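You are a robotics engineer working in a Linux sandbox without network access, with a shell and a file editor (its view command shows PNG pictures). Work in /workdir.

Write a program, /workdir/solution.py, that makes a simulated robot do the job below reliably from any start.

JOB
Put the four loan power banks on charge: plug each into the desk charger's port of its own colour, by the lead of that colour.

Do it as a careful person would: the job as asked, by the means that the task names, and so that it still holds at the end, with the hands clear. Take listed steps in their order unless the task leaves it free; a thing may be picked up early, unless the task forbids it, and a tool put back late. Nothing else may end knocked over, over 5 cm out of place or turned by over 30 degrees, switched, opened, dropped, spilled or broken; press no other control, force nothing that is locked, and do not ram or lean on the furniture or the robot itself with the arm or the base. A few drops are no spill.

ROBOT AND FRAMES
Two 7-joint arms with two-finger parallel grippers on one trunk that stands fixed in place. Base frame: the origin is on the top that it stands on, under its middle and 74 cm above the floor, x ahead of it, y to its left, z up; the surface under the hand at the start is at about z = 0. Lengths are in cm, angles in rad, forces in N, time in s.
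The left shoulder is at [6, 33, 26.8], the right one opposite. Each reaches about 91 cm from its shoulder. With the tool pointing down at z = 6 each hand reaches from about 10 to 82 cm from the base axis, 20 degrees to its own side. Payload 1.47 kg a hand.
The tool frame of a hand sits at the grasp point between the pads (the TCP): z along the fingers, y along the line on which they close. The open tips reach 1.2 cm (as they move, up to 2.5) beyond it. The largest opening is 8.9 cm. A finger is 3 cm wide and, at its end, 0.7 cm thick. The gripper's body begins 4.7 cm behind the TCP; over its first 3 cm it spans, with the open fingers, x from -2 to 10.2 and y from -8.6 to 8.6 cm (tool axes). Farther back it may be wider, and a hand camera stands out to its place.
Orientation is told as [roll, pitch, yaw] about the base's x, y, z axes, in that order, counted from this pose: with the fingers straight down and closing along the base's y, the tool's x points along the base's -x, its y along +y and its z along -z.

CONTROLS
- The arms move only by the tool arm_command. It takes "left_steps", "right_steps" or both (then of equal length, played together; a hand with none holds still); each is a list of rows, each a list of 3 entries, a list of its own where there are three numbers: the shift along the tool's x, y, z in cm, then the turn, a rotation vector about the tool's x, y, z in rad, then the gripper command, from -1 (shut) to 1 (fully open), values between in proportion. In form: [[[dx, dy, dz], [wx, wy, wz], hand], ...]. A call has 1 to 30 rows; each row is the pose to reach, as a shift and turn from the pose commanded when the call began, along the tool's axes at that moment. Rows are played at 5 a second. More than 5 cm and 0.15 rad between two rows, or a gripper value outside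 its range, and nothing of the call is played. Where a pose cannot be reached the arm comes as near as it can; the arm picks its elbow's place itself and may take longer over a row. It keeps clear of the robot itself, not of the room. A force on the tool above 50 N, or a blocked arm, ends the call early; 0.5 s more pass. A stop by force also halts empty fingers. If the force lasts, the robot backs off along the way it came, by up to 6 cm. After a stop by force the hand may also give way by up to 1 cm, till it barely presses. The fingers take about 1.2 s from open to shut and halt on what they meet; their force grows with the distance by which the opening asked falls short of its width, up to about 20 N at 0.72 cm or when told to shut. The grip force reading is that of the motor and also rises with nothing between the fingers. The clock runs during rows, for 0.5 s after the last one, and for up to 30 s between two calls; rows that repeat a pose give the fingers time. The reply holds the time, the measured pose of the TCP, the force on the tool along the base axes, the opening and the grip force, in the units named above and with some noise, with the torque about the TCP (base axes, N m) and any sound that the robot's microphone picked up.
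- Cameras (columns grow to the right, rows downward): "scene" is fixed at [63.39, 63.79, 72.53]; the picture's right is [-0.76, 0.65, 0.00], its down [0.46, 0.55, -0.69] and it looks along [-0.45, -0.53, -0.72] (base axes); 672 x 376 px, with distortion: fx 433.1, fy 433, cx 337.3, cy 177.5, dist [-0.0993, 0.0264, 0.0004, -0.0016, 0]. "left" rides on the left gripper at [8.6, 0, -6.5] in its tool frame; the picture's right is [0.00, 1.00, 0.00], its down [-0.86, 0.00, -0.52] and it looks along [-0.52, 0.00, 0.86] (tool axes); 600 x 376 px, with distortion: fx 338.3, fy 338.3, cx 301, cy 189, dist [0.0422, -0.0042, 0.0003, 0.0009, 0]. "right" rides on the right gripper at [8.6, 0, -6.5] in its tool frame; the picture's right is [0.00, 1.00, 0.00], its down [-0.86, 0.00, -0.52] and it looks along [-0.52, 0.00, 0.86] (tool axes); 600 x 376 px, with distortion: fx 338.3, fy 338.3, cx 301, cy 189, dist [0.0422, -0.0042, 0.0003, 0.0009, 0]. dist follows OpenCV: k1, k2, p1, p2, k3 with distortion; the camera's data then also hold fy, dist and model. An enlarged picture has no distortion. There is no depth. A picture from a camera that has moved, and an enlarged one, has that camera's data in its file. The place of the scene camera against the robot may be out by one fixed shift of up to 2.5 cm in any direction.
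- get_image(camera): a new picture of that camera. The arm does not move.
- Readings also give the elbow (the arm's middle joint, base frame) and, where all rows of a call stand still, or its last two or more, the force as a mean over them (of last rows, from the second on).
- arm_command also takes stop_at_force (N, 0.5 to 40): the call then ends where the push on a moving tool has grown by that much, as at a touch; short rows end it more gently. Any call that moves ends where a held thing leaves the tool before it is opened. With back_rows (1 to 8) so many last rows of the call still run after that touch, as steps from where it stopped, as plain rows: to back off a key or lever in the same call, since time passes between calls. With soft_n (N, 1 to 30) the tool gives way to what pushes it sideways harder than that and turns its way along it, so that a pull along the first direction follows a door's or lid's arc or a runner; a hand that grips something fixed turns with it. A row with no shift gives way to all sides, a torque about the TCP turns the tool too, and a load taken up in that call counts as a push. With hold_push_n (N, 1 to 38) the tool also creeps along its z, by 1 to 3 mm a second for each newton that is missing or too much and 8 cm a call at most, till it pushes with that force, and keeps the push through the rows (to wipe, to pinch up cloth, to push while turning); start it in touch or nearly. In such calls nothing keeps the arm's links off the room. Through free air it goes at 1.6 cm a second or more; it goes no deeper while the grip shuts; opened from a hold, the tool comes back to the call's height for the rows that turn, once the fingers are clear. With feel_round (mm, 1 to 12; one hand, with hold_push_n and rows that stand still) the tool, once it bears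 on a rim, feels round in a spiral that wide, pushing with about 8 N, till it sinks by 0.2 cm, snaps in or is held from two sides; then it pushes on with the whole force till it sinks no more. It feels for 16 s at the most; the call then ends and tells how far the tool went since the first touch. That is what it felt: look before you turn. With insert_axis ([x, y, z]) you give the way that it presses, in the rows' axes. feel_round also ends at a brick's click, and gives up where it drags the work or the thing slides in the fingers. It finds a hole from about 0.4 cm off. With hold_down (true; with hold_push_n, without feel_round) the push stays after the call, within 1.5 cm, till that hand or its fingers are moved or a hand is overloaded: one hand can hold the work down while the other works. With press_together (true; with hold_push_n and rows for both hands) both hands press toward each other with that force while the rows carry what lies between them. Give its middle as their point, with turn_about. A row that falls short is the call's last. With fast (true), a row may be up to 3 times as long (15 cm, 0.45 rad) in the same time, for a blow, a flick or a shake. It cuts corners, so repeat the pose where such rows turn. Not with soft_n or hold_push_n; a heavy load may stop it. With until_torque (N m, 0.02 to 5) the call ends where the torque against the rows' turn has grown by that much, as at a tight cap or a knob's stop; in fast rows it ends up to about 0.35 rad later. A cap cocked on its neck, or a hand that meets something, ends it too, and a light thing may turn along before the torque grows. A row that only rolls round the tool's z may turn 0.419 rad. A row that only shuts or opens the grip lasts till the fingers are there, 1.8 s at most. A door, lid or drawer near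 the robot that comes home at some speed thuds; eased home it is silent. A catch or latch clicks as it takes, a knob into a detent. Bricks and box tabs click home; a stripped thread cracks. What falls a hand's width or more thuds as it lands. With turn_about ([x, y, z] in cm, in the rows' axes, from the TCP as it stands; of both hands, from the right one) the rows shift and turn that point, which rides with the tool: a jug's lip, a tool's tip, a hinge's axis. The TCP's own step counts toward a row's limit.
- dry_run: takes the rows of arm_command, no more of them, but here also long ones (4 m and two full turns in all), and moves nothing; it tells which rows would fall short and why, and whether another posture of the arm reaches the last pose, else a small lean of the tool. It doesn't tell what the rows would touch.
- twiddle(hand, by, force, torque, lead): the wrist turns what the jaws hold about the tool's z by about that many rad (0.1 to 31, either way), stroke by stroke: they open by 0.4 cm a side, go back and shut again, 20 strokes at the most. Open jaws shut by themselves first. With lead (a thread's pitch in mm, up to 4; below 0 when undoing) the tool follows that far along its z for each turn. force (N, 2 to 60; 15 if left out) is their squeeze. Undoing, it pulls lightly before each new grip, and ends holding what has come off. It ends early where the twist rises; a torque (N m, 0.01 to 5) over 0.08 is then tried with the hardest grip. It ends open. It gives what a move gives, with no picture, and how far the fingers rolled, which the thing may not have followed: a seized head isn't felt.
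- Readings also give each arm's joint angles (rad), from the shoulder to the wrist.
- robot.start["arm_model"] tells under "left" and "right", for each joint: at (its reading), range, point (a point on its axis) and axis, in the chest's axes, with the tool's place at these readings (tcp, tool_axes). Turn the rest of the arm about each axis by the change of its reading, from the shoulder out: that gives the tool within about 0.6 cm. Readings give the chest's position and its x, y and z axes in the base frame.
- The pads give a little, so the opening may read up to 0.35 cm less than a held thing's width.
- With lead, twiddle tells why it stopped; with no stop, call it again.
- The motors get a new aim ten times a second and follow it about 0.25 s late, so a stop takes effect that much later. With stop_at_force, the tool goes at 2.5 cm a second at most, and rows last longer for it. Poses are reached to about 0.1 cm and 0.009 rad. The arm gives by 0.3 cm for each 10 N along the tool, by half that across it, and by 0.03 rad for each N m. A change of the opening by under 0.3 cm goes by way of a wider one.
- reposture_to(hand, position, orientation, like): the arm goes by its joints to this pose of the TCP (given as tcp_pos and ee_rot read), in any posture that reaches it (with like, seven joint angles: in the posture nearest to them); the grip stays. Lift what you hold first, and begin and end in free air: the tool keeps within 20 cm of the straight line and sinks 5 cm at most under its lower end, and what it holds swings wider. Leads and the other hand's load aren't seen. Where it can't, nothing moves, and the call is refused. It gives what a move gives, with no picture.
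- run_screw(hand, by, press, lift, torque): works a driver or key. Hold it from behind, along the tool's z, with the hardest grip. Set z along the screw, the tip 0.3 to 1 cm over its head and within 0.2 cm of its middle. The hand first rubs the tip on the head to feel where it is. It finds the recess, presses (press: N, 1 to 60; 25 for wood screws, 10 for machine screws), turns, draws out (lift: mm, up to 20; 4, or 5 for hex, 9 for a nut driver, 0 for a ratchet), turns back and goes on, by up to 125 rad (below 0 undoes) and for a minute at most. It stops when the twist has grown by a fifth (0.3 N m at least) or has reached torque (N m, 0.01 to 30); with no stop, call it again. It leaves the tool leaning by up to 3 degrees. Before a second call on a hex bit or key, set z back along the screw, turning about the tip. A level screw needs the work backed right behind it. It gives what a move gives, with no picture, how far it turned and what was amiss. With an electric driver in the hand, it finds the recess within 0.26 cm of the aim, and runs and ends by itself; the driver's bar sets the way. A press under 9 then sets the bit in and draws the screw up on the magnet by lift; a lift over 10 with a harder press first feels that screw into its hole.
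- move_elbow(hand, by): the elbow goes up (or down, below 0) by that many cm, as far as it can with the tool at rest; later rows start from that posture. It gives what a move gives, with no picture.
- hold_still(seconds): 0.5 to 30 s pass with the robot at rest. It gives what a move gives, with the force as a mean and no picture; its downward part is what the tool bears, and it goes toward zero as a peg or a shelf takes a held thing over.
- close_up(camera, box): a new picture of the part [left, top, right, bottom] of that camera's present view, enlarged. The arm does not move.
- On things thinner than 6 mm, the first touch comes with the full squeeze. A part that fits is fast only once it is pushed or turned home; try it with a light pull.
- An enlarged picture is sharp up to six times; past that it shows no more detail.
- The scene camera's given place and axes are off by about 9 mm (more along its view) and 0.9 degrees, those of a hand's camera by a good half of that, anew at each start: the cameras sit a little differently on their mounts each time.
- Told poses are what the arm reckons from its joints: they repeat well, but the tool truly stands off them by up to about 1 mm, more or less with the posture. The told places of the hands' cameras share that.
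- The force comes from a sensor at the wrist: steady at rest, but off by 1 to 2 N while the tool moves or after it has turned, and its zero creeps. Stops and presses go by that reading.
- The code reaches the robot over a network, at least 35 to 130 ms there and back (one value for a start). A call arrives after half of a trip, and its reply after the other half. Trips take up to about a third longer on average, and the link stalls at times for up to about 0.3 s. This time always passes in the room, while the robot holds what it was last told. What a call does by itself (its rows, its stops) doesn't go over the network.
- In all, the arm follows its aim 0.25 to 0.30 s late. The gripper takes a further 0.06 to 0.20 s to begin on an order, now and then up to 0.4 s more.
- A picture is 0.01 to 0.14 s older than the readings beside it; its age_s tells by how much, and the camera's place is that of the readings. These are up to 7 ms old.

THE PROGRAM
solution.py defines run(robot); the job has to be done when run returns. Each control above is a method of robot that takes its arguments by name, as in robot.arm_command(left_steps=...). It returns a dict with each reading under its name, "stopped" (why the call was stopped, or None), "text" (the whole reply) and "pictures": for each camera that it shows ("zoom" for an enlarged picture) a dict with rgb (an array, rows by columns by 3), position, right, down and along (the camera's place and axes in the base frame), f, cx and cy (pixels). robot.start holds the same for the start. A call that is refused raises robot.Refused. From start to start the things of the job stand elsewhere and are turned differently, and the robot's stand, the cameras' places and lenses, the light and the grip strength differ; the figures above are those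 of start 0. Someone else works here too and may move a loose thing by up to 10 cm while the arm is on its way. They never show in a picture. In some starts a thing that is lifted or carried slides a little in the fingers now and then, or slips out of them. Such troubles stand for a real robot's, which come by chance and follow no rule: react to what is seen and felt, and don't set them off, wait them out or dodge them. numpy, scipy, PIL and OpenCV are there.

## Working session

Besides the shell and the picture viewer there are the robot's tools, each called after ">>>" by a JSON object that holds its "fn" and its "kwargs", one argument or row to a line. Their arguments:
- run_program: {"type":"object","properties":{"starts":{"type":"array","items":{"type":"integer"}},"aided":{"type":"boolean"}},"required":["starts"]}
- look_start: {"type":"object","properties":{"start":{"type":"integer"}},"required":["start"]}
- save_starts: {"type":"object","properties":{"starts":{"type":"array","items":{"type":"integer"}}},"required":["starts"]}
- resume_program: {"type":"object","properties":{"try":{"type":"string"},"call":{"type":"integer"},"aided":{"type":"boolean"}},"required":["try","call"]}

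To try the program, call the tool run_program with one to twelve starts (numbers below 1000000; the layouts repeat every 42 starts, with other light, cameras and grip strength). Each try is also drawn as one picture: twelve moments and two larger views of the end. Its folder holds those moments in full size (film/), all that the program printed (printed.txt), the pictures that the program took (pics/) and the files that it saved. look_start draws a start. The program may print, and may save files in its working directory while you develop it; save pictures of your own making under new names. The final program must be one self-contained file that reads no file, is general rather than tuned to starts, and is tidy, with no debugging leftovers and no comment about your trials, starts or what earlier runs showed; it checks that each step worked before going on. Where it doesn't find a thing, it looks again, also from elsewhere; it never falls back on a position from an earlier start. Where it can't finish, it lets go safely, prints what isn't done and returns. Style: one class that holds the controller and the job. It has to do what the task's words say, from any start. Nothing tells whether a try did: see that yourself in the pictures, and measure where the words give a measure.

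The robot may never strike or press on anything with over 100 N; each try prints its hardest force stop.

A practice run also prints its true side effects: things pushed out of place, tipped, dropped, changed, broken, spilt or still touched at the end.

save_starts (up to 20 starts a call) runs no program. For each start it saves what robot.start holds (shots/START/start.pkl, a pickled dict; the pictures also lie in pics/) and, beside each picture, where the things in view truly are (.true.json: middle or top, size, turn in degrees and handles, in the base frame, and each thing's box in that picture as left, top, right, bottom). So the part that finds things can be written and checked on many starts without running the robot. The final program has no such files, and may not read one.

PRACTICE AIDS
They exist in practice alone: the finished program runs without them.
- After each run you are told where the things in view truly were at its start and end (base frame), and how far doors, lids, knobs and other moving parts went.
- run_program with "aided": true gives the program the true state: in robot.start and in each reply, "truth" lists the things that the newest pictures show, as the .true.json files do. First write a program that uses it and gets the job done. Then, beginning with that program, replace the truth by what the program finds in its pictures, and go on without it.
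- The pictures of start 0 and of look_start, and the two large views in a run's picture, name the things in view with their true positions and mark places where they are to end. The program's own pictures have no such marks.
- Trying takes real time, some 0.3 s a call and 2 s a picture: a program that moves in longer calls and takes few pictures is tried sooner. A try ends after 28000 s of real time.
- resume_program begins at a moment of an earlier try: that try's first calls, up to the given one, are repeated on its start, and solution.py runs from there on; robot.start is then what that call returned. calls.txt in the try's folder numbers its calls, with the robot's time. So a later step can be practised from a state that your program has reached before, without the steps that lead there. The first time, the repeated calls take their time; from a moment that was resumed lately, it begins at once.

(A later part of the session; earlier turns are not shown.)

```bash
cd /workdir; mkdir -p dev v; cat > dev/summ.py <<'E'
import pickle,json,numpy as np,glob,os
for s in range(42):
    if not os.path.exists(f'shots/{s}'): continue
    st=pickle.load(open(f'shots/{s}/start.pkl','rb'))
    th={}
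    for c in ['scene','left','right']:
        for t in json.load(open(f'shots/{s}/pics/000_{c}.true.json'))['things']: th[t['name']]=t
    print(s,st['left_tcp_pos'],st['right_tcp_pos'],st['pictures']['scene']['position'],st['chest position'],st['arm_model']['left']['point'][0], st['left_joint angles'],st['right_joint angles'])
    for col in ['red','green','blue','yellow']:
        o=[]
        for k in ['wide','small']:
            t=th.get(f'{k} {col} plug')
            o.append((t['centre'],t['yaw'],t['tilt']) if t else None)
        print('    ',col,o)
    print('    other',[n for n in th if 'plug' not in n and 'lead' not in n])
E
python3 dev/summ.py
```

```text
0 [41.9, 19.69, 30.36] [36.97, -13.06, 32.66] [63.39 63.79 72.53] [0.02, 0.01, 26.8] [6.0, 33.0, 0.0] [0.672, -0.34, -0.272, 2.154, -0.093, 1.319, -2.702] [1.084, -0.417, -0.412, 2.128, -0.166, 1.403, -2.41]
     red [([23.6, 16.1, 0.5], 0.0, 90), ([29.6, 16.2, 0.4], 0.0, 90)]
     green [([35.9, -38.3, 0.5], -86.0, 90), ([36.2, -44.3, 0.4], -86.0, 90)]
     blue [([36.9, 40.2, 0.5], -93.0, 90), ([36.5, 34.3, 0.4], -93.0, 90)]
     yellow [([39.0, -9.3, 0.5], -150.0, 90), ([34.0, -12.7, 0.4], -147.0, 90)]
    other []
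1 [38.76, 5.28, 30.5] [48.6, -45.45, 29.12] [ 71.26 -68.28  73.93] [0.0, 0.01, 26.81] [6.0, 33.0, 0.0] [0.578, -0.173, 0.115, 2.004, 0.019, 1.307, -2.461] [-1.033, -0.157, 0.7, 1.988, 0.105, 1.276, 2.772]
     red [([32.6, 7.7, 0.5], 15.0, 90), ([38.5, 9.0, 0.4], 15.0, 90)]
     green [([28.1, -42.9, 0.5], -53.0, 90), ([31.5, -47.8, 0.4], -53.0, 90)]
     blue [([32.8, 32.9, 0.5], -92.0, 90), ([32.4, 26.9, 0.4], -92.0, 90)]
     yellow [([39.1, -31.3, 0.5], 159.0, 90), ([33.5, -29.0, 0.4], 159.0, 90)]
    other []
2 [36.83, 13.32, 31.43] [42.05, -19.26, 29.09] [ 71.67 -40.54  93.01] [-0.02, -0.01, 26.8] [6.0, 33.0, 0.0] [1.07, -0.428, -0.408, 2.171, -0.168, 1.368, -2.412] [1.41, -0.52, -0.848, 2.161, -0.391, 1.36, -2.424]
     red [([32.2, 26.4, 0.5], -10.0, 88), ([38.1, 25.4, 0.4], -10.0, 90)]
     green [([31.4, -41.1, 0.5], -63.0, 90), ([34.0, -46.5, 0.4], -63.0, 90)]
     blue [([38.2, 38.8, 0.5], -52.0, 90), ([41.7, 34.0, 0.4], -52.0, 90)]
     yellow [([37.2, -24.1, 0.5], -175.0, 90), ([31.2, -24.4, 0.4], -175.0, 90)]
    other []
3 [35.82, 15.89, 36.92] [35.46, -16.6, 38.15] [60.55 51.85 93.11] [0.01, -0.0, 26.79] [6.0, 33.0, 0.0] [1.065, -0.494, -0.398, 2.058, -0.185, 1.545, -2.426] [1.127, -0.524, -0.436, 2.032, -0.215, 1.59, -2.405]
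     red [([28.4, 11.1, 0.5], 12.0, 90), ([34.3, 12.1, 0.4], 12.0, 90)]
     green [([48.4, -39.7, 0.5], -103.0, 90), ([46.9, -45.5, 0.4], -103.0, 90)]
     blue [([49.9, 43.3, 0.5], -71.0, 90), ([51.7, 37.5, 0.4], -71.0, 90)]
     yellow [([39.6, -20.5, 0.5], -159.0, 90), ([33.8, -21.8, 0.4], -164.0, 90)]
    other []
4 [38.27, 8.43, 28.88] [40.77, -21.94, 32.34] [67.59 59.23 76.99] [-0.0, -0.02, 26.8] [6.0, 33.0, 0.0] [0.641, -0.246, 0.01, 2.122, 0.002, 1.264, -2.492] [1.365, -0.616, -0.785, 2.128, -0.424, 1.485, -2.421]
     red [([30.2, 1.8, 0.5], 37.0, 90), ([35.1, 5.3, 0.4], 37.0, 90)]
     green [([38.5, -36.1, 0.5], -122.0, 90), ([35.2, -41.2, 0.4], -122.0, 90)]
     blue [([42.7, 40.4, 0.5], -128.0, 90), ([38.8, 35.8, 0.4], -128.0, 90)]
     yellow [([32.8, -30.5, 0.5], 163.0, 90), ([27.1, -28.6, 0.4], 163.0, 90)]
    other []
5 [46.48, 44.09, 28.48] [38.78, -5.59, 33.26] [ 71.84 -44.87  82.29] [0.01, -0.02, 26.79] [6.0, 33.0, 0.0] [-0.688, -0.213, 0.382, 2.086, 0.084, 1.257, 2.801] [0.63, -0.176, 0.061, 1.929, 0.01, 1.388, -2.454]
     red [([28.9, 20.0, 0.5], 20.0, 90), ([34.6, 21.9, 0.4], 20.0, 90)]
     green [([48.0, -26.4, 0.5], -71.0, 90), ([49.9, -32.1, 0.4], -71.0, 90)]
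     blue [([34.8, 51.1, 0.5], -92.0, 90), ([34.4, 45.1, 0.4], -92.0, 90)]
     yellow [([26.3, 0.9, 0.5], 180.0, 90), ([20.3, 1.1, 0.4], 180.0, 90)]
    other []
6 [35.04, 17.4, 35.73] [38.52, -6.71, 32.36] [  7.11 113.32  83.33] [-0.0, -0.0, 26.79] [6.0, 33.0, 0.0] [1.089, -0.562, -0.428, 2.129, -0.222, 1.534, -2.41] [0.651, -0.206, 0.026, 1.984, 0.005, 1.365, -2.471]
     red [([21.1, 16.3, 0.5], -28.0, 90), ([26.3, 13.3, 0.4], -28.0, 90)]
     green [([34.3, -33.8, 0.5], -108.0, 90), ([32.2, -39.4, 0.4], -108.0, 90)]
     blue [([39.4, 49.5, 0.5], -107.0, 90), ([37.5, 43.8, 0.4], -107.0, 90)]
     yellow [([29.5, -12.0, 0.5], 144.0, 90), ([24.8, -8.3, 0.4], 144.0, 90)]
    other []
7 [38.04, 9.53, 35.78] [38.15, -26.14, 33.35] [63.44 99.01 93.67] [-0.02, -0.01, 26.82] [6.0, 33.0, 0.0] [0.658, -0.274, -0.021, 1.953, -0.007, 1.459, -2.503] [1.283, -0.771, -0.717, 2.185, -0.476, 1.587, -2.426]
     red [([25.2, 8.2, 0.5], 21.0, 90), ([30.9, 10.2, 0.4], 21.0, 90)]
     green [([39.8, -48.0, 0.5], -95.0, 90), ([39.1, -54.0, 0.4], -95.0, 90)]
     blue [([43.3, 43.4, 0.5], -65.0, 90), ([45.6, 37.9, 0.4], -65.0, 90)]
     yellow [([20.8, -10.6, 0.5], -143.0, 90), ([15.9, -14.1, 0.4], -143.0, 90)]
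    other []
8 [34.45, 18.61, 36.79] [35.1, -17.23, 35.68] [ 52.12 100.64 104.16] [0.01, -0.02, 26.81] [6.0, 33.0, 0.0] [1.063, -0.592, -0.408, 2.121, -0.223, 1.574, -2.424] [1.096, -0.559, -0.428, 2.129, -0.223, 1.531, -2.409]
     red [([18.7, 19.1, 0.5], -36.0, 90), ([23.5, 15.5, 0.4], -36.0, 90)]
     green [([32.0, -41.2, 0.5], -61.0, 90), ([34.7, -46.6, 0.4], -61.0, 90)]
     blue [([54.8, 45.3, 0.5], -116.0, 90), ([52.0, 39.9, 0.4], -116.0, 90)]
     yellow [([37.6, -25.4, 0.5], 164.0, 90), ([31.9, -23.5, 0.4], 164.0, 90)]
    other []
9 [36.7, 13.69, 37.98] [35.83, -15.8, 32.3] [ 65.86 -45.53  93.22] [0.0, 0.0, 26.8] [6.0, 33.0, 0.0] [1.045, -0.408, -0.368, 1.972, -0.143, 1.553, -2.435] [1.059, -0.51, -0.414, 2.201, -0.201, 1.417, -2.417]
     red [([30.8, 5.6, 0.5], 35.0, 90), ([35.8, 9.0, 0.4], 35.0, 90)]
     green [([43.8, -32.1, 0.5], -79.0, 90), ([44.7, -38.0, 0.4], -79.0, 90)]
     blue [([52.4, 42.0, 0.5], -70.0, 90), ([54.4, 36.3, 0.4], -70.0, 90)]
     yellow [([37.4, -27.0, 0.5], 147.0, 90), ([32.4, -23.7, 0.4], 147.0, 90)]
    other []
10 [35.27, 16.93, 36.51] [35.6, -16.41, 37.58] [ 68.78  65.05 119.86] [0.02, -0.01, 26.81] [6.0, 33.0, 0.0] [1.068, -0.534, -0.407, 2.094, -0.202, 1.546, -2.424] [1.126, -0.518, -0.438, 2.046, -0.213, 1.573, -2.403]
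     red [([25.5, 18.1, 0.5], 11.0, 90), ([32.2, 19.3, 0.4], 19.0, 90)]
     green [([45.8, -43.5, 0.5], -120.0, 90), ([42.7, -48.6, 0.4], -120.0, 90)]
     blue [([40.5, 40.8, 0.5], -110.0, 90), ([38.3, 35.2, 0.4], -110.0, 90)]
     yellow [([38.2, -7.8, 0.5], -177.0, 90), ([32.9, -9.7, 0.4], -179.0, 90)]
    other []
11 [33.21, 32.13, 36.33] [50.36, -3.44, 31.26] [57.12 56.3  92.92] [-0.02, 0.02, 26.8] [6.0, 33.0, 0.0] [1.087, -0.929, -0.574, 2.208, -0.459, 1.759, -2.515] [0.197, 0.206, 0.445, 1.566, -0.087, 1.391, -2.492]
     red [([21.7, 29.6, 0.5], 35.0, 90), ([26.7, 32.9, 0.4], 35.0, 90)]
     green [([32.7, -23.8, 0.5], -102.0, 90), ([31.3, -29.7, 0.4], -102.0, 90)]
     blue [([46.3, 48.8, 0.5], -59.0, 90), ([49.2, 43.6, 0.4], -59.0, 90)]
     yellow [([32.6, -10.3, 0.5], 150.0, 90), ([27.5, -7.2, 0.4], 150.0, 90)]
    other []
12 [36.93, 13.05, 33.9] [43.95, -14.56, 29.21] [59.76 54.26 94.63] [-0.02, -0.02, 26.8] [6.0, 33.0, 0.0] [1.066, -0.412, -0.394, 2.091, -0.155, 1.436, -2.417] [1.454, -0.319, -0.88, 2.054, -0.253, 1.304, -2.471]
     red [([22.8, 14.0, 0.5], 35.0, 90), ([27.8, 17.3, 0.4], 35.0, 90)]
     green [([40.0, -41.0, 0.5], -71.0, 90), ([41.7, -46.7, 0.4], -71.0, 90)]
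     blue [([46.5, 47.9, 0.5], -70.0, 90), ([48.4, 42.2, 0.4], -70.0, 90)]
     yellow [([30.4, -13.5, 0.5], 143.0, 90), ([25.7, -9.8, 0.4], 143.0, 90)]
    other []
13 [44.42, 13.03, 28.36] [34.43, -18.66, 37.67] [ 70.11 -51.53  90.93] [0.0, -0.01, 26.82] [6.0, 33.0, 0.0] [0.834, -0.162, -0.33, 2.046, -0.054, 1.25, -2.616] [1.103, -0.595, -0.429, 2.091, -0.236, 1.602, -2.407]
     red [([30.5, 8.1, 0.5], -3.0, 90), ([36.3, 5.5, 0.5], -6.0, 87)]
     green [([35.3, -46.8, 0.5], -97.0, 90), ([34.5, -52.7, 0.4], -97.0, 90)]
     blue [([34.9, 31.0, 0.5], -125.0, 90), ([31.3, 26.2, 0.4], -125.0, 90)]
     yellow [([35.3, -17.0, 0.5], -176.0, 87), ([29.1, -16.7, 0.5], 177.0, 87)]
    other []
14 [41.33, 20.85, 31.64] [44.29, -22.14, 29.74] [ 9.71 87.45 34.05] [0.02, -0.01, 26.8] [6.0, 33.0, 0.0] [0.66, -0.375, -0.272, 2.145, -0.099, 1.361, -2.716] [1.691, -0.749, -1.04, 2.079, -0.628, 1.517, -2.306]
     red [([27.3, 10.7, 0.5], -25.0, 90), ([33.0, 8.4, 0.4], -21.0, 87)]
     green [([30.3, -41.4, 0.5], -68.0, 90), ([32.3, -47.1, 0.4], -68.0, 90)]
     blue [([36.9, 32.2, 0.5], -120.0, 90), ([33.8, 27.0, 0.4], -120.0, 90)]
     yellow [([31.5, -12.7, 0.5], 176.0, 90), ([25.5, -12.4, 0.5], -179.0, 87)]
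    other []
15 [37.5, 11.36, 35.89] [37.04, -27.69, 34.26] [34.54 74.95 64.04] [-0.02, -0.0, 26.8] [6.0, 33.0, 0.0] [0.955, -0.337, -0.286, 1.99, -0.094, 1.475, -2.45] [1.258, -0.824, -0.689, 2.185, -0.487, 1.642, -2.431]
     red [([27.8, 19.0, 0.5], 9.0, 90), ([33.8, 19.8, 0.4], 9.0, 90)]
     green [([37.3, -33.1, 0.5], -80.0, 90), ([38.1, -39.1, 0.4], -80.0, 90)]
     blue [([34.2, 34.3, 0.5], -111.0, 90), ([31.9, 28.8, 0.4], -111.0, 90)]
     yellow [([31.5, -21.2, 0.5], -167.0, 90), ([25.7, -22.4, 0.4], -167.0, 90)]
    other []
16 [38.81, 5.11, 31.95] [37.39, -27.15, 34.05] [ 62.42 -70.02  80.73] [0.01, 0.01, 26.81] [6.0, 33.0, 0.0] [0.567, -0.168, 0.126, 1.958, 0.021, 1.349, -2.456] [1.265, -0.801, -0.696, 2.182, -0.482, 1.627, -2.433]
     red [None, ([21.5, 2.7, 0.4], 31.0, 90)]
     green [([50.6, -44.1, 0.5], -76.0, 90), ([51.9, -49.9, 0.4], -76.0, 90)]
     blue [([40.8, 22.4, 0.5], -113.0, 90), ([38.3, 17.0, 0.4], -113.0, 90)]
     yellow [([32.9, -31.6, 0.5], 145.0, 90), ([28.1, -28.0, 0.4], 145.0, 90)]
    other []
17 [34.98, 17.59, 33.43] [35.43, -16.73, 35.52] [61.5  67.97 76.99] [0.0, -0.01, 26.81] [6.0, 33.0, 0.0] [0.923, -0.546, -0.323, 2.21, -0.168, 1.457, -2.478] [1.105, -0.541, -0.435, 2.122, -0.22, 1.52, -2.405]
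     red [([27.6, 22.7, 0.5], -33.0, 90), ([32.5, 19.4, 0.4], -33.0, 90)]
     green [([38.3, -40.5, 0.5], -115.0, 90), ([35.7, -45.8, 0.4], -115.0, 90)]
     blue [([48.2, 43.4, 0.5], -110.0, 90), ([46.0, 37.8, 0.4], -110.0, 90)]
     yellow [([26.3, -21.0, 0.5], 148.0, 90), ([21.2, -17.7, 0.4], 148.0, 90)]
    other []
18 [32.54, 21.8, 37.04] [37.27, -12.16, 34.22] [57.44 80.8  66.55] [-0.0, 0.0, 26.8] [6.0, 33.0, 0.0] [0.93, -0.684, -0.339, 2.182, -0.211, 1.614, -2.487] [1.066, -0.38, -0.386, 2.059, -0.141, 1.438, -2.416]
     red [([28.0, 20.4, 0.5], -25.0, 90), ([33.3, 17.7, 0.4], -25.0, 90)]
     green [([36.5, -25.8, 0.5], -93.0, 90), ([36.0, -31.8, 0.4], -93.0, 90)]
     blue [([35.9, 50.3, 0.5], -59.0, 90), ([38.8, 45.1, 0.4], -59.0, 90)]
     yellow [([27.1, -11.0, 0.5], 154.0, 90), ([21.8, -8.2, 0.4], 154.0, 90)]
    other []
19 [42.71, 39.84, 32.51] [38.31, -8.18, 37.57] [ 71.29 -50.4   82.13] [0.01, 0.0, 26.8] [6.0, 33.0, 0.0] [-0.909, -0.445, 0.581, 2.114, 0.241, 1.414, 2.728] [0.754, -0.229, -0.084, 1.857, -0.019, 1.511, -2.468]
     red [([31.1, 30.8, 0.5], 2.0, 90), ([37.1, 30.3, 0.4], -2.0, 90)]
     green [([47.4, -33.4, 0.5], -107.0, 90), ([45.5, -39.1, 0.4], -107.0, 90)]
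     blue [([43.8, 54.7, 0.5], -118.0, 90), ([40.8, 49.4, 0.4], -118.0, 90)]
     yellow [([33.1, -4.2, 0.5], 166.0, 90), ([27.5, -2.8, 0.4], 166.0, 90)]
    other []
20 [36.06, 15.24, 36.25] [37.19, -12.26, 33.71] [ 62.06 -43.58  90.83] [-0.0, 0.01, 26.8] [6.0, 33.0, 0.0] [1.059, -0.473, -0.393, 2.065, -0.176, 1.522, -2.426] [1.073, -0.387, -0.394, 2.077, -0.147, 1.426, -2.414]
     red [([30.1, 22.6, 0.5], -7.0, 90), ([36.0, 21.7, 0.4], -7.0, 90)]
     green [([37.5, -28.1, 0.5], -123.0, 90), ([34.2, -33.1, 0.4], -123.0, 90)]
     blue [([33.3, 39.3, 0.5], -120.0, 90), ([30.1, 34.2, 0.4], -120.0, 90)]
     yellow [([35.6, -16.7, 0.5], -157.0, 90), ([30.0, -18.8, 0.4], -157.0, 90)]
    other []
21 [33.96, 31.56, 36.79] [38.93, -4.49, 29.43] [54.11 89.31 70.03] [0.0, 0.0, 26.8] [6.0, 33.0, 0.0] [0.997, -0.848, -0.543, 2.187, -0.401, 1.712, -2.583] [0.639, -0.147, 0.07, 2.009, 0.01, 1.278, -2.436]
     red [([28.8, 24.9, 0.5], 14.0, 90), ([34.7, 26.2, 0.4], 14.0, 90)]
     green [([44.5, -26.5, 0.5], -122.0, 90), ([41.2, -31.5, 0.4], -122.0, 90)]
     blue [([55.3, 54.1, 0.5], -80.0, 90), ([56.1, 48.1, 0.4], -80.0, 90)]
     yellow [([39.2, 0.6, 0.5], 149.0, 90), ([34.1, 3.8, 0.4], 149.0, 90)]
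    other []
22 [37.03, 27.62, 38.23] [38.1, -8.72, 30.47] [50.78 63.54 82.5 ] [-0.0, 0.01, 26.78] [6.0, 33.0, 0.0] [1.461, -0.89, -0.712, 2.042, -0.552, 1.812, -2.325] [0.778, -0.262, -0.115, 2.089, -0.03, 1.312, -2.466]
     red [([26.5, 11.1, 0.5], 25.0, 90), ([32.0, 13.4, 0.4], 25.0, 90)]
     green [([40.7, -35.5, 0.5], -120.0, 90), ([37.6, -40.7, 0.4], -120.0, 90)]
     blue [([34.1, 43.0, 0.5], -91.0, 90), ([33.8, 37.0, 0.4], -92.0, 90)]
     yellow [([39.8, -3.1, 0.5], -160.0, 90), ([34.1, -5.0, 0.4], -160.0, 90)]
    other []
23 [42.48, 18.33, 31.32] [40.71, -22.07, 29.34] [20.49 74.8  69.52] [-0.01, 0.01, 26.8] [6.0, 33.0, 0.0] [0.682, -0.304, -0.258, 2.096, -0.079, 1.34, -2.69] [1.367, -0.634, -0.819, 2.213, -0.456, 1.412, -2.407]
     red [([26.2, 16.0, 0.5], 20.0, 90), ([31.9, 17.8, 0.4], 20.0, 90)]
     green [([35.6, -33.4, 0.5], -98.0, 90), ([34.6, -39.3, 0.4], -98.0, 90)]
     blue [([36.3, 35.2, 0.5], -116.0, 90), ([33.6, 29.9, 0.4], -116.0, 90)]
     yellow [([37.4, -26.0, 0.5], 157.0, 90), ([31.9, -23.5, 0.4], 157.0, 90)]
    other []
24 [35.79, 15.86, 35.57] [36.93, -13.1, 35.34] [ 69.81 -58.08  83.51] [0.0, -0.02, 26.8] [6.0, 33.0, 0.0] [1.068, -0.501, -0.405, 2.101, -0.192, 1.508, -2.421] [1.038, -0.403, -0.368, 2.047, -0.141, 1.473, -2.429]
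     red [([32.9, 15.6, 0.5], -26.0, 90), ([38.4, 13.1, 0.4], -22.0, 90)]
     green [([28.2, -40.2, 0.5], -54.0, 90), ([31.5, -45.2, 0.4], -54.0, 90)]
     blue [([38.0, 48.3, 0.5], -53.0, 90), ([41.5, 43.4, 0.4], -53.0, 90)]
     yellow [([29.9, -9.2, 0.5], -165.0, 88), ([24.0, -10.1, 0.4], -169.0, 90)]
    other []
25 [36.7, 13.55, 37.49] [41.45, -20.58, 28.12] [ 61.83  89.53 106.04] [-0.0, 0.0, 26.8] [6.0, 33.0, 0.0] [1.051, -0.41, -0.374, 1.988, -0.147, 1.538, -2.431] [1.388, -0.571, -0.845, 2.213, -0.428, 1.353, -2.416]
     red [([25.9, 22.5, 0.5], -13.0, 90), ([31.7, 20.9, 0.4], -13.0, 90)]
     green [([38.0, -30.0, 0.5], -117.0, 90), ([35.1, -35.3, 0.4], -117.0, 90)]
     blue [([39.3, 46.1, 0.5], -69.0, 90), ([41.3, 40.4, 0.4], -69.0, 90)]
     yellow [([32.2, -7.4, 0.5], 170.0, 90), ([26.3, -6.2, 0.4], 170.0, 90)]
    other []
26 [38.67, 6.22, 33.9] [37.46, -27.14, 29.92] [21.67 75.96 73.64] [0.02, 0.0, 26.8] [6.0, 33.0, 0.0] [0.571, -0.194, 0.105, 1.927, 0.021, 1.405, -2.473] [1.239, -0.824, -0.733, 2.304, -0.515, 1.52, -2.423]
     red [([27.4, 14.5, 0.5], -20.0, 90), ([33.0, 12.3, 0.4], -20.0, 90)]
     green [([50.6, -43.9, 0.5], -88.0, 90), ([50.7, -50.0, 0.4], -88.0, 90)]
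     blue [([43.8, 43.1, 0.5], -93.0, 90), ([43.3, 37.1, 0.4], -93.0, 90)]
     yellow [([35.0, -13.7, 0.5], 160.0, 90), ([29.4, -11.5, 0.4], 160.0, 90)]
    other []
27 [37.28, 12.11, 31.47] [39.64, -23.88, 31.99] [ 68.94 -49.56  90.05] [0.02, 0.0, 26.78] [6.0, 33.0, 0.0] [1.065, -0.386, -0.394, 2.142, -0.148, 1.361, -2.414] [1.319, -0.688, -0.759, 2.178, -0.452, 1.508, -2.424]
     red [([30.5, 8.7, 0.5], 34.0, 90), ([35.6, 11.9, 0.4], 34.0, 90)]
     green [([43.5, -41.0, 0.5], -52.0, 90), ([47.1, -45.8, 0.4], -52.0, 90)]
     blue [([39.4, 39.1, 0.5], -73.0, 90), ([41.0, 33.3, 0.4], -73.0, 90)]
     yellow [([25.2, -23.6, 0.5], 157.0, 90), ([19.8, -21.1, 0.4], 157.0, 90)]
    other []
28 [30.92, 24.02, 38.29] [46.2, -1.26, 31.67] [51.27 75.17 76.78] [-0.0, -0.0, 26.78] [6.0, 33.0, 0.0] [1.124, -0.815, -0.435, 2.173, -0.314, 1.726, -2.375] [0.494, 0.117, 0.187, 1.649, -0.021, 1.381, -2.457]
     red [([19.8, 20.2, 0.5], 39.0, 90), ([24.9, 23.2, 0.4], 33.0, 90)]
     green [([43.9, -25.3, 0.5], -54.0, 90), ([47.4, -30.2, 0.4], -54.0, 90)]
     blue [([32.0, 42.1, 0.5], -53.0, 90), ([35.5, 37.2, 0.4], -53.0, 90)]
     yellow [([38.9, -8.4, 0.5], -160.0, 90), ([33.2, -10.2, 0.4], -162.0, 90)]
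    other []
29 [42.08, 19.21, 29.86] [42.35, -18.78, 29.27] [10.64 78.14 73.72] [-0.02, 0.01, 26.81] [6.0, 33.0, 0.0] [0.677, -0.326, -0.269, 2.155, -0.089, 1.302, -2.697] [1.417, -0.501, -0.853, 2.145, -0.379, 1.356, -2.428]
     red [([34.1, 9.5, 0.5], -19.0, 90), ([39.7, 7.4, 0.4], -19.0, 90)]
     green [([44.3, -43.5, 0.5], -126.0, 90), ([40.7, -48.3, 0.4], -126.0, 90)]
     blue [([49.7, 45.9, 0.5], -55.0, 90), ([53.0, 40.9, 0.4], -55.0, 90)]
     yellow [([38.7, -27.9, 0.5], 176.0, 90), ([32.7, -27.3, 0.4], 176.0, 90)]
    other []
30 [41.37, 20.71, 31.95] [35.25, -17.05, 37.06] [ 3.06 79.63 67.2 ] [0.01, -0.01, 26.79] [6.0, 33.0, 0.0] [0.66, -0.37, -0.271, 2.131, -0.099, 1.37, -2.714] [1.115, -0.545, -0.436, 2.077, -0.222, 1.566, -2.403]
     red [([29.5, 15.7, 0.5], -33.0, 90), ([34.5, 12.2, 0.4], -33.0, 90)]
     green [([41.7, -41.8, 0.5], -56.0, 90), ([44.9, -46.8, 0.4], -56.0, 90)]
     blue [([54.6, 44.5, 0.5], -99.0, 90), ([53.5, 38.6, 0.4], -99.0, 90)]
     yellow [([29.0, -12.4, 0.5], 150.0, 90), ([23.8, -9.3, 0.4], 150.0, 90)]
    other []
31 [37.09, 12.45, 33.66] [41.39, -20.8, 31.53] [14.6  85.29 38.78] [0.0, -0.0, 26.81] [6.0, 33.0, 0.0] [1.065, -0.393, -0.387, 2.084, -0.147, 1.428, -2.417] [1.391, -0.578, -0.813, 2.124, -0.41, 1.45, -2.421]
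     red [([34.0, 8.0, 0.5], -31.0, 90), ([39.1, 4.8, 0.4], -31.0, 90)]
     green [([41.9, -48.0, 0.5], -79.0, 90), ([42.8, -53.9, 0.4], -79.0, 90)]
     blue [([55.1, 35.7, 0.5], -88.0, 90), ([55.2, 29.7, 0.4], -88.0, 90)]
     yellow [([38.3, -18.3, 0.5], 144.0, 90), ([33.6, -14.6, 0.4], 144.0, 90)]
    other []
32 [35.03, 17.56, 33.71] [37.57, -11.17, 30.15] [18.8  89.49 64.56] [0.01, -0.0, 26.8] [6.0, 33.0, 0.0] [1.098, -0.583, -0.443, 2.199, -0.243, 1.48, -2.396] [1.002, -0.346, -0.339, 2.157, -0.117, 1.312, -2.429]
     red [([17.6, 21.0, 0.5], -24.0, 90), ([23.1, 18.5, 0.4], -23.0, 90)]
     green [([50.9, -35.3, 0.5], -65.0, 90), ([53.3, -40.9, 0.4], -65.0, 90)]
     blue [([38.6, 48.3, 0.5], -128.0, 90), ([34.8, 43.7, 0.4], -128.0, 90)]
     yellow [([21.7, -2.4, 0.5], -160.0, 87), ([15.5, -4.0, 0.4], -154.0, 90)]
    other []
33 [34.77, 17.97, 34.5] [40.76, -21.9, 32.46] [ 66.77 -48.19  93.51] [-0.03, -0.01, 26.79] [6.0, 33.0, 0.0] [0.918, -0.555, -0.318, 2.185, -0.166, 1.491, -2.484] [1.365, -0.613, -0.784, 2.122, -0.421, 1.489, -2.424]
     red [([33.9, 24.5, 0.5], -20.0, 90), ([39.5, 22.3, 0.4], -20.0, 90)]
     green [([41.7, -41.1, 0.5], -76.0, 90), ([43.0, -46.9, 0.4], -76.0, 90)]
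     blue [([49.9, 41.2, 0.5], -119.0, 90), ([46.9, 36.1, 0.4], -119.0, 90)]
     yellow [([40.2, -14.8, 0.5], 174.0, 90), ([34.2, -13.9, 0.4], 174.0, 90)]
    other []
34 [36.09, 15.25, 36.44] [37.36, -11.88, 31.32] [69.95 73.43 65.69] [0.0, -0.01, 26.8] [6.0, 33.0, 0.0] [1.093, -0.48, -0.415, 2.059, -0.188, 1.527, -2.416] [0.965, -0.363, -0.312, 2.14, -0.112, 1.349, -2.443]
     red [([31.8, 9.4, 0.5], 27.0, 90), ([37.2, 12.0, 0.4], 27.0, 90)]
     green [([44.3, -37.5, 0.5], -87.0, 90), ([44.5, -43.5, 0.4], -87.0, 90)]
     blue [([52.9, 42.5, 0.5], -118.0, 90), ([50.0, 37.2, 0.4], -118.0, 90)]
     yellow [([31.2, -17.5, 0.5], -165.0, 90), ([25.3, -18.9, 0.4], -165.0, 90)]
    other []
35 [44.17, 13.92, 28.23] [33.94, -19.53, 34.32] [ 66.47  85.01 103.62] [-0.01, 0.01, 26.78] [6.0, 33.0, 0.0] [1.337, -0.255, -0.789, 2.066, -0.19, 1.262, -2.52] [1.094, -0.653, -0.445, 2.218, -0.265, 1.531, -2.398]
     red [([29.9, 13.4, 0.5], -21.0, 90), ([35.5, 11.0, 0.4], -21.0, 90)]
     green [([39.3, -47.0, 0.5], -53.0, 90), ([42.8, -51.9, 0.4], -53.0, 90)]
     blue [([39.8, 33.0, 0.5], -79.0, 90), ([40.8, 27.1, 0.4], -79.0, 90)]
     yellow [([23.1, -16.9, 0.5], -151.0, 90), ([17.7, -19.7, 0.4], -151.0, 90)]
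    other []
36 [43.74, 15.07, 29.02] [36.36, -14.53, 35.14] [ 70.84 -49.74  90.64] [0.0, 0.0, 26.79] [6.0, 33.0, 0.0] [1.459, -0.346, -0.885, 2.072, -0.274, 1.306, -2.463] [1.025, -0.447, -0.367, 2.084, -0.157, 1.482, -2.436]
     red [([24.3, 25.1, 0.5], -35.0, 90), ([29.1, 21.5, 0.4], -35.0, 90)]
     green [([40.0, -42.9, 0.5], -56.0, 90), ([43.2, -48.0, 0.4], -56.0, 90)]
     blue [([34.4, 38.2, 0.5], -99.0, 90), ([33.3, 32.3, 0.4], -99.0, 90)]
     yellow [([32.7, -22.2, 0.5], 176.0, 90), ([26.7, -21.6, 0.4], 176.0, 90)]
    other []
37 [32.38, 21.97, 36.48] [31.97, -2.59, 37.75] [ 64.19 -50.61  84.89] [-0.0, 0.0, 26.8] [6.0, 33.0, 0.0] [1.047, -0.724, -0.408, 2.199, -0.267, 1.623, -2.423] [0.763, -0.253, 0.087, 1.876, 0.021, 1.518, -2.295]
     red [([32.9, 35.8, 0.5], 39.0, 90), ([37.7, 39.4, 0.4], 39.0, 90)]
     green [([32.5, -17.2, 0.5], -77.0, 90), ([33.7, -23.1, 0.4], -77.0, 90)]
     blue [([31.8, 53.1, 0.5], -71.0, 90), ([33.6, 47.4, 0.4], -71.0, 90)]
     yellow [([33.7, 1.0, 0.5], -175.0, 90), ([27.7, 0.7, 0.4], -175.0, 90)]
    other []
38 [40.12, 29.19, 27.77] [37.86, -9.94, 37.1] [ 9.19 95.44 32.46] [0.01, -0.0, 26.82] [6.0, 33.0, 0.0] [1.133, -0.71, -0.782, 2.309, -0.485, 1.401, -2.567] [0.918, -0.286, -0.243, 1.916, -0.066, 1.504, -2.452]
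     red [([17.1, 18.3, 0.5], 1.0, 90), ([23.1, 18.3, 0.4], 1.0, 90)]
     green [([44.3, -32.0, 0.5], -92.0, 90), ([43.9, -38.0, 0.4], -92.0, 90)]
     blue [([40.1, 50.4, 0.5], -76.0, 90), ([41.4, 44.5, 0.4], -76.0, 90)]
     yellow [([33.9, -9.8, 0.5], -156.0, 90), ([28.4, -12.1, 0.4], -156.0, 90)]
    other []
39 [43.18, 16.65, 28.63] [36.18, -15.03, 36.23] [ 71.82  89.42 108.7 ] [0.0, 0.01, 26.78] [6.0, 33.0, 0.0] [0.688, -0.255, -0.244, 2.131, -0.065, 1.255, -2.672] [1.002, -0.457, -0.349, 2.065, -0.154, 1.51, -2.447]
     red [([33.9, 26.0, 0.5], -28.0, 90), ([39.1, 23.1, 0.4], -28.0, 90)]
     green [([51.1, -43.1, 0.5], -87.0, 90), ([51.2, -49.1, 0.4], -87.0, 90)]
     blue [([52.1, 46.1, 0.5], -102.0, 90), ([50.6, 40.3, 0.4], -102.0, 90)]
     yellow [([37.6, -28.5, 0.5], 179.0, 90), ([31.6, -28.2, 0.4], 179.0, 90)]
    other []
40 [42.65, 17.68, 27.99] [41.7, -20.11, 31.19] [ 14.51 105.36  88.32] [0.01, 0.0, 26.78] [6.0, 33.0, 0.0] [0.681, -0.281, -0.253, 2.173, -0.075, 1.243, -2.686] [1.408, -0.557, -0.826, 2.121, -0.403, 1.431, -2.417]
     red [([25.7, 10.4, 0.5], 18.0, 90), ([31.4, 12.1, 0.4], 18.0, 90)]
     green [([43.6, -34.5, 0.5], -92.0, 90), ([43.3, -40.5, 0.4], -92.0, 90)]
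     blue [([40.3, 43.3, 0.5], -76.0, 90), ([41.6, 37.4, 0.4], -76.0, 90)]
     yellow [([33.6, -12.8, 0.5], 149.0, 90), ([28.5, -9.6, 0.4], 149.0, 90)]
    other []
41 [37.59, 11.07, 29.81] [31.04, -64.27, 29.02] [ 65.96 -66.23  93.35] [-0.01, -0.0, 26.82] [6.0, 33.0, 0.0] [0.88, -0.33, -0.236, 2.162, -0.079, 1.3, -2.463] [-1.728, -0.363, 0.716, 2.128, 0.244, 1.302, 2.03]
     red [([30.3, 14.5, 0.5], -31.0, 90), ([35.4, 11.3, 0.4], -31.0, 90)]
     green [([33.9, -42.9, 0.5], -52.0, 90), ([37.5, -47.7, 0.4], -52.0, 90)]
     blue [([34.6, 29.3, 0.5], -111.0, 90), ([32.3, 23.7, 0.4], -111.0, 90)]
     yellow [([39.7, -32.5, 0.5], 159.0, 90), ([34.2, -30.2, 0.4], 159.0, 90)]
    other []
```

```bash
cd /workdir; cat > dev/mont.py <<'E'
import sys,cv2,numpy as np
def mont(imgs,cols,out,scale=1.0,labels=None):
    h=max(i.shape[0] for i in imgs); w=max(i.shape[1] for i in imgs)
    rows=(len(imgs)+cols-1)//cols
    M=np.zeros((rows*h,cols*w,3),np.uint8)
    for k,i in enumerate(imgs):
        i=i.copy()
        if labels: cv2.putText(i,str(labels[k]),(4,18),0,0.6,(255,255,255),2)
        M[k//cols*h:k//cols*h+i.shape[0],k%cols*w:k%cols*w+i.shape[1]]=i
    if scale!=1: M=cv2.resize(M,None,fx=scale,fy=scale,interpolation=cv2.INTER_AREA if scale<1 else cv2.INTER_CUBIC)
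    cv2.imwrite(out,M)
if __name__=='__main__':
    out,cols,scale=sys.argv[1],int(sys.argv[2]),float(sys.argv[3])
    fs=sys.argv[4:]
    mont([cv2.imread(f) for f in fs],cols,out,scale,[ (f.split('/')[-3] if f.count('/')>=2 else '')[-12:]+' '+f.split('/')[-1][:-4] for f in fs])
E
python3 dev/mont.py v/a.png 3 0.9 $(for i in 2 3 4 5 6 7 8 9 10 11 12 13; do echo shots/$i/pics/000_scene.png; done)
python3 dev/mont.py v/b.png 3 0.9 $(for i in 14 15 16 17 18 19 20 21 22 23 24 25; do echo shots/$i/pics/000_scene.png; done)
python3 dev/mont.py v/c.png 3 1 $(for i in 2 3 4 5 6 7; do echo shots/$i/pics/000_left.png shots/$i/pics/000_right.png; done)
```

```text
(no output)
```

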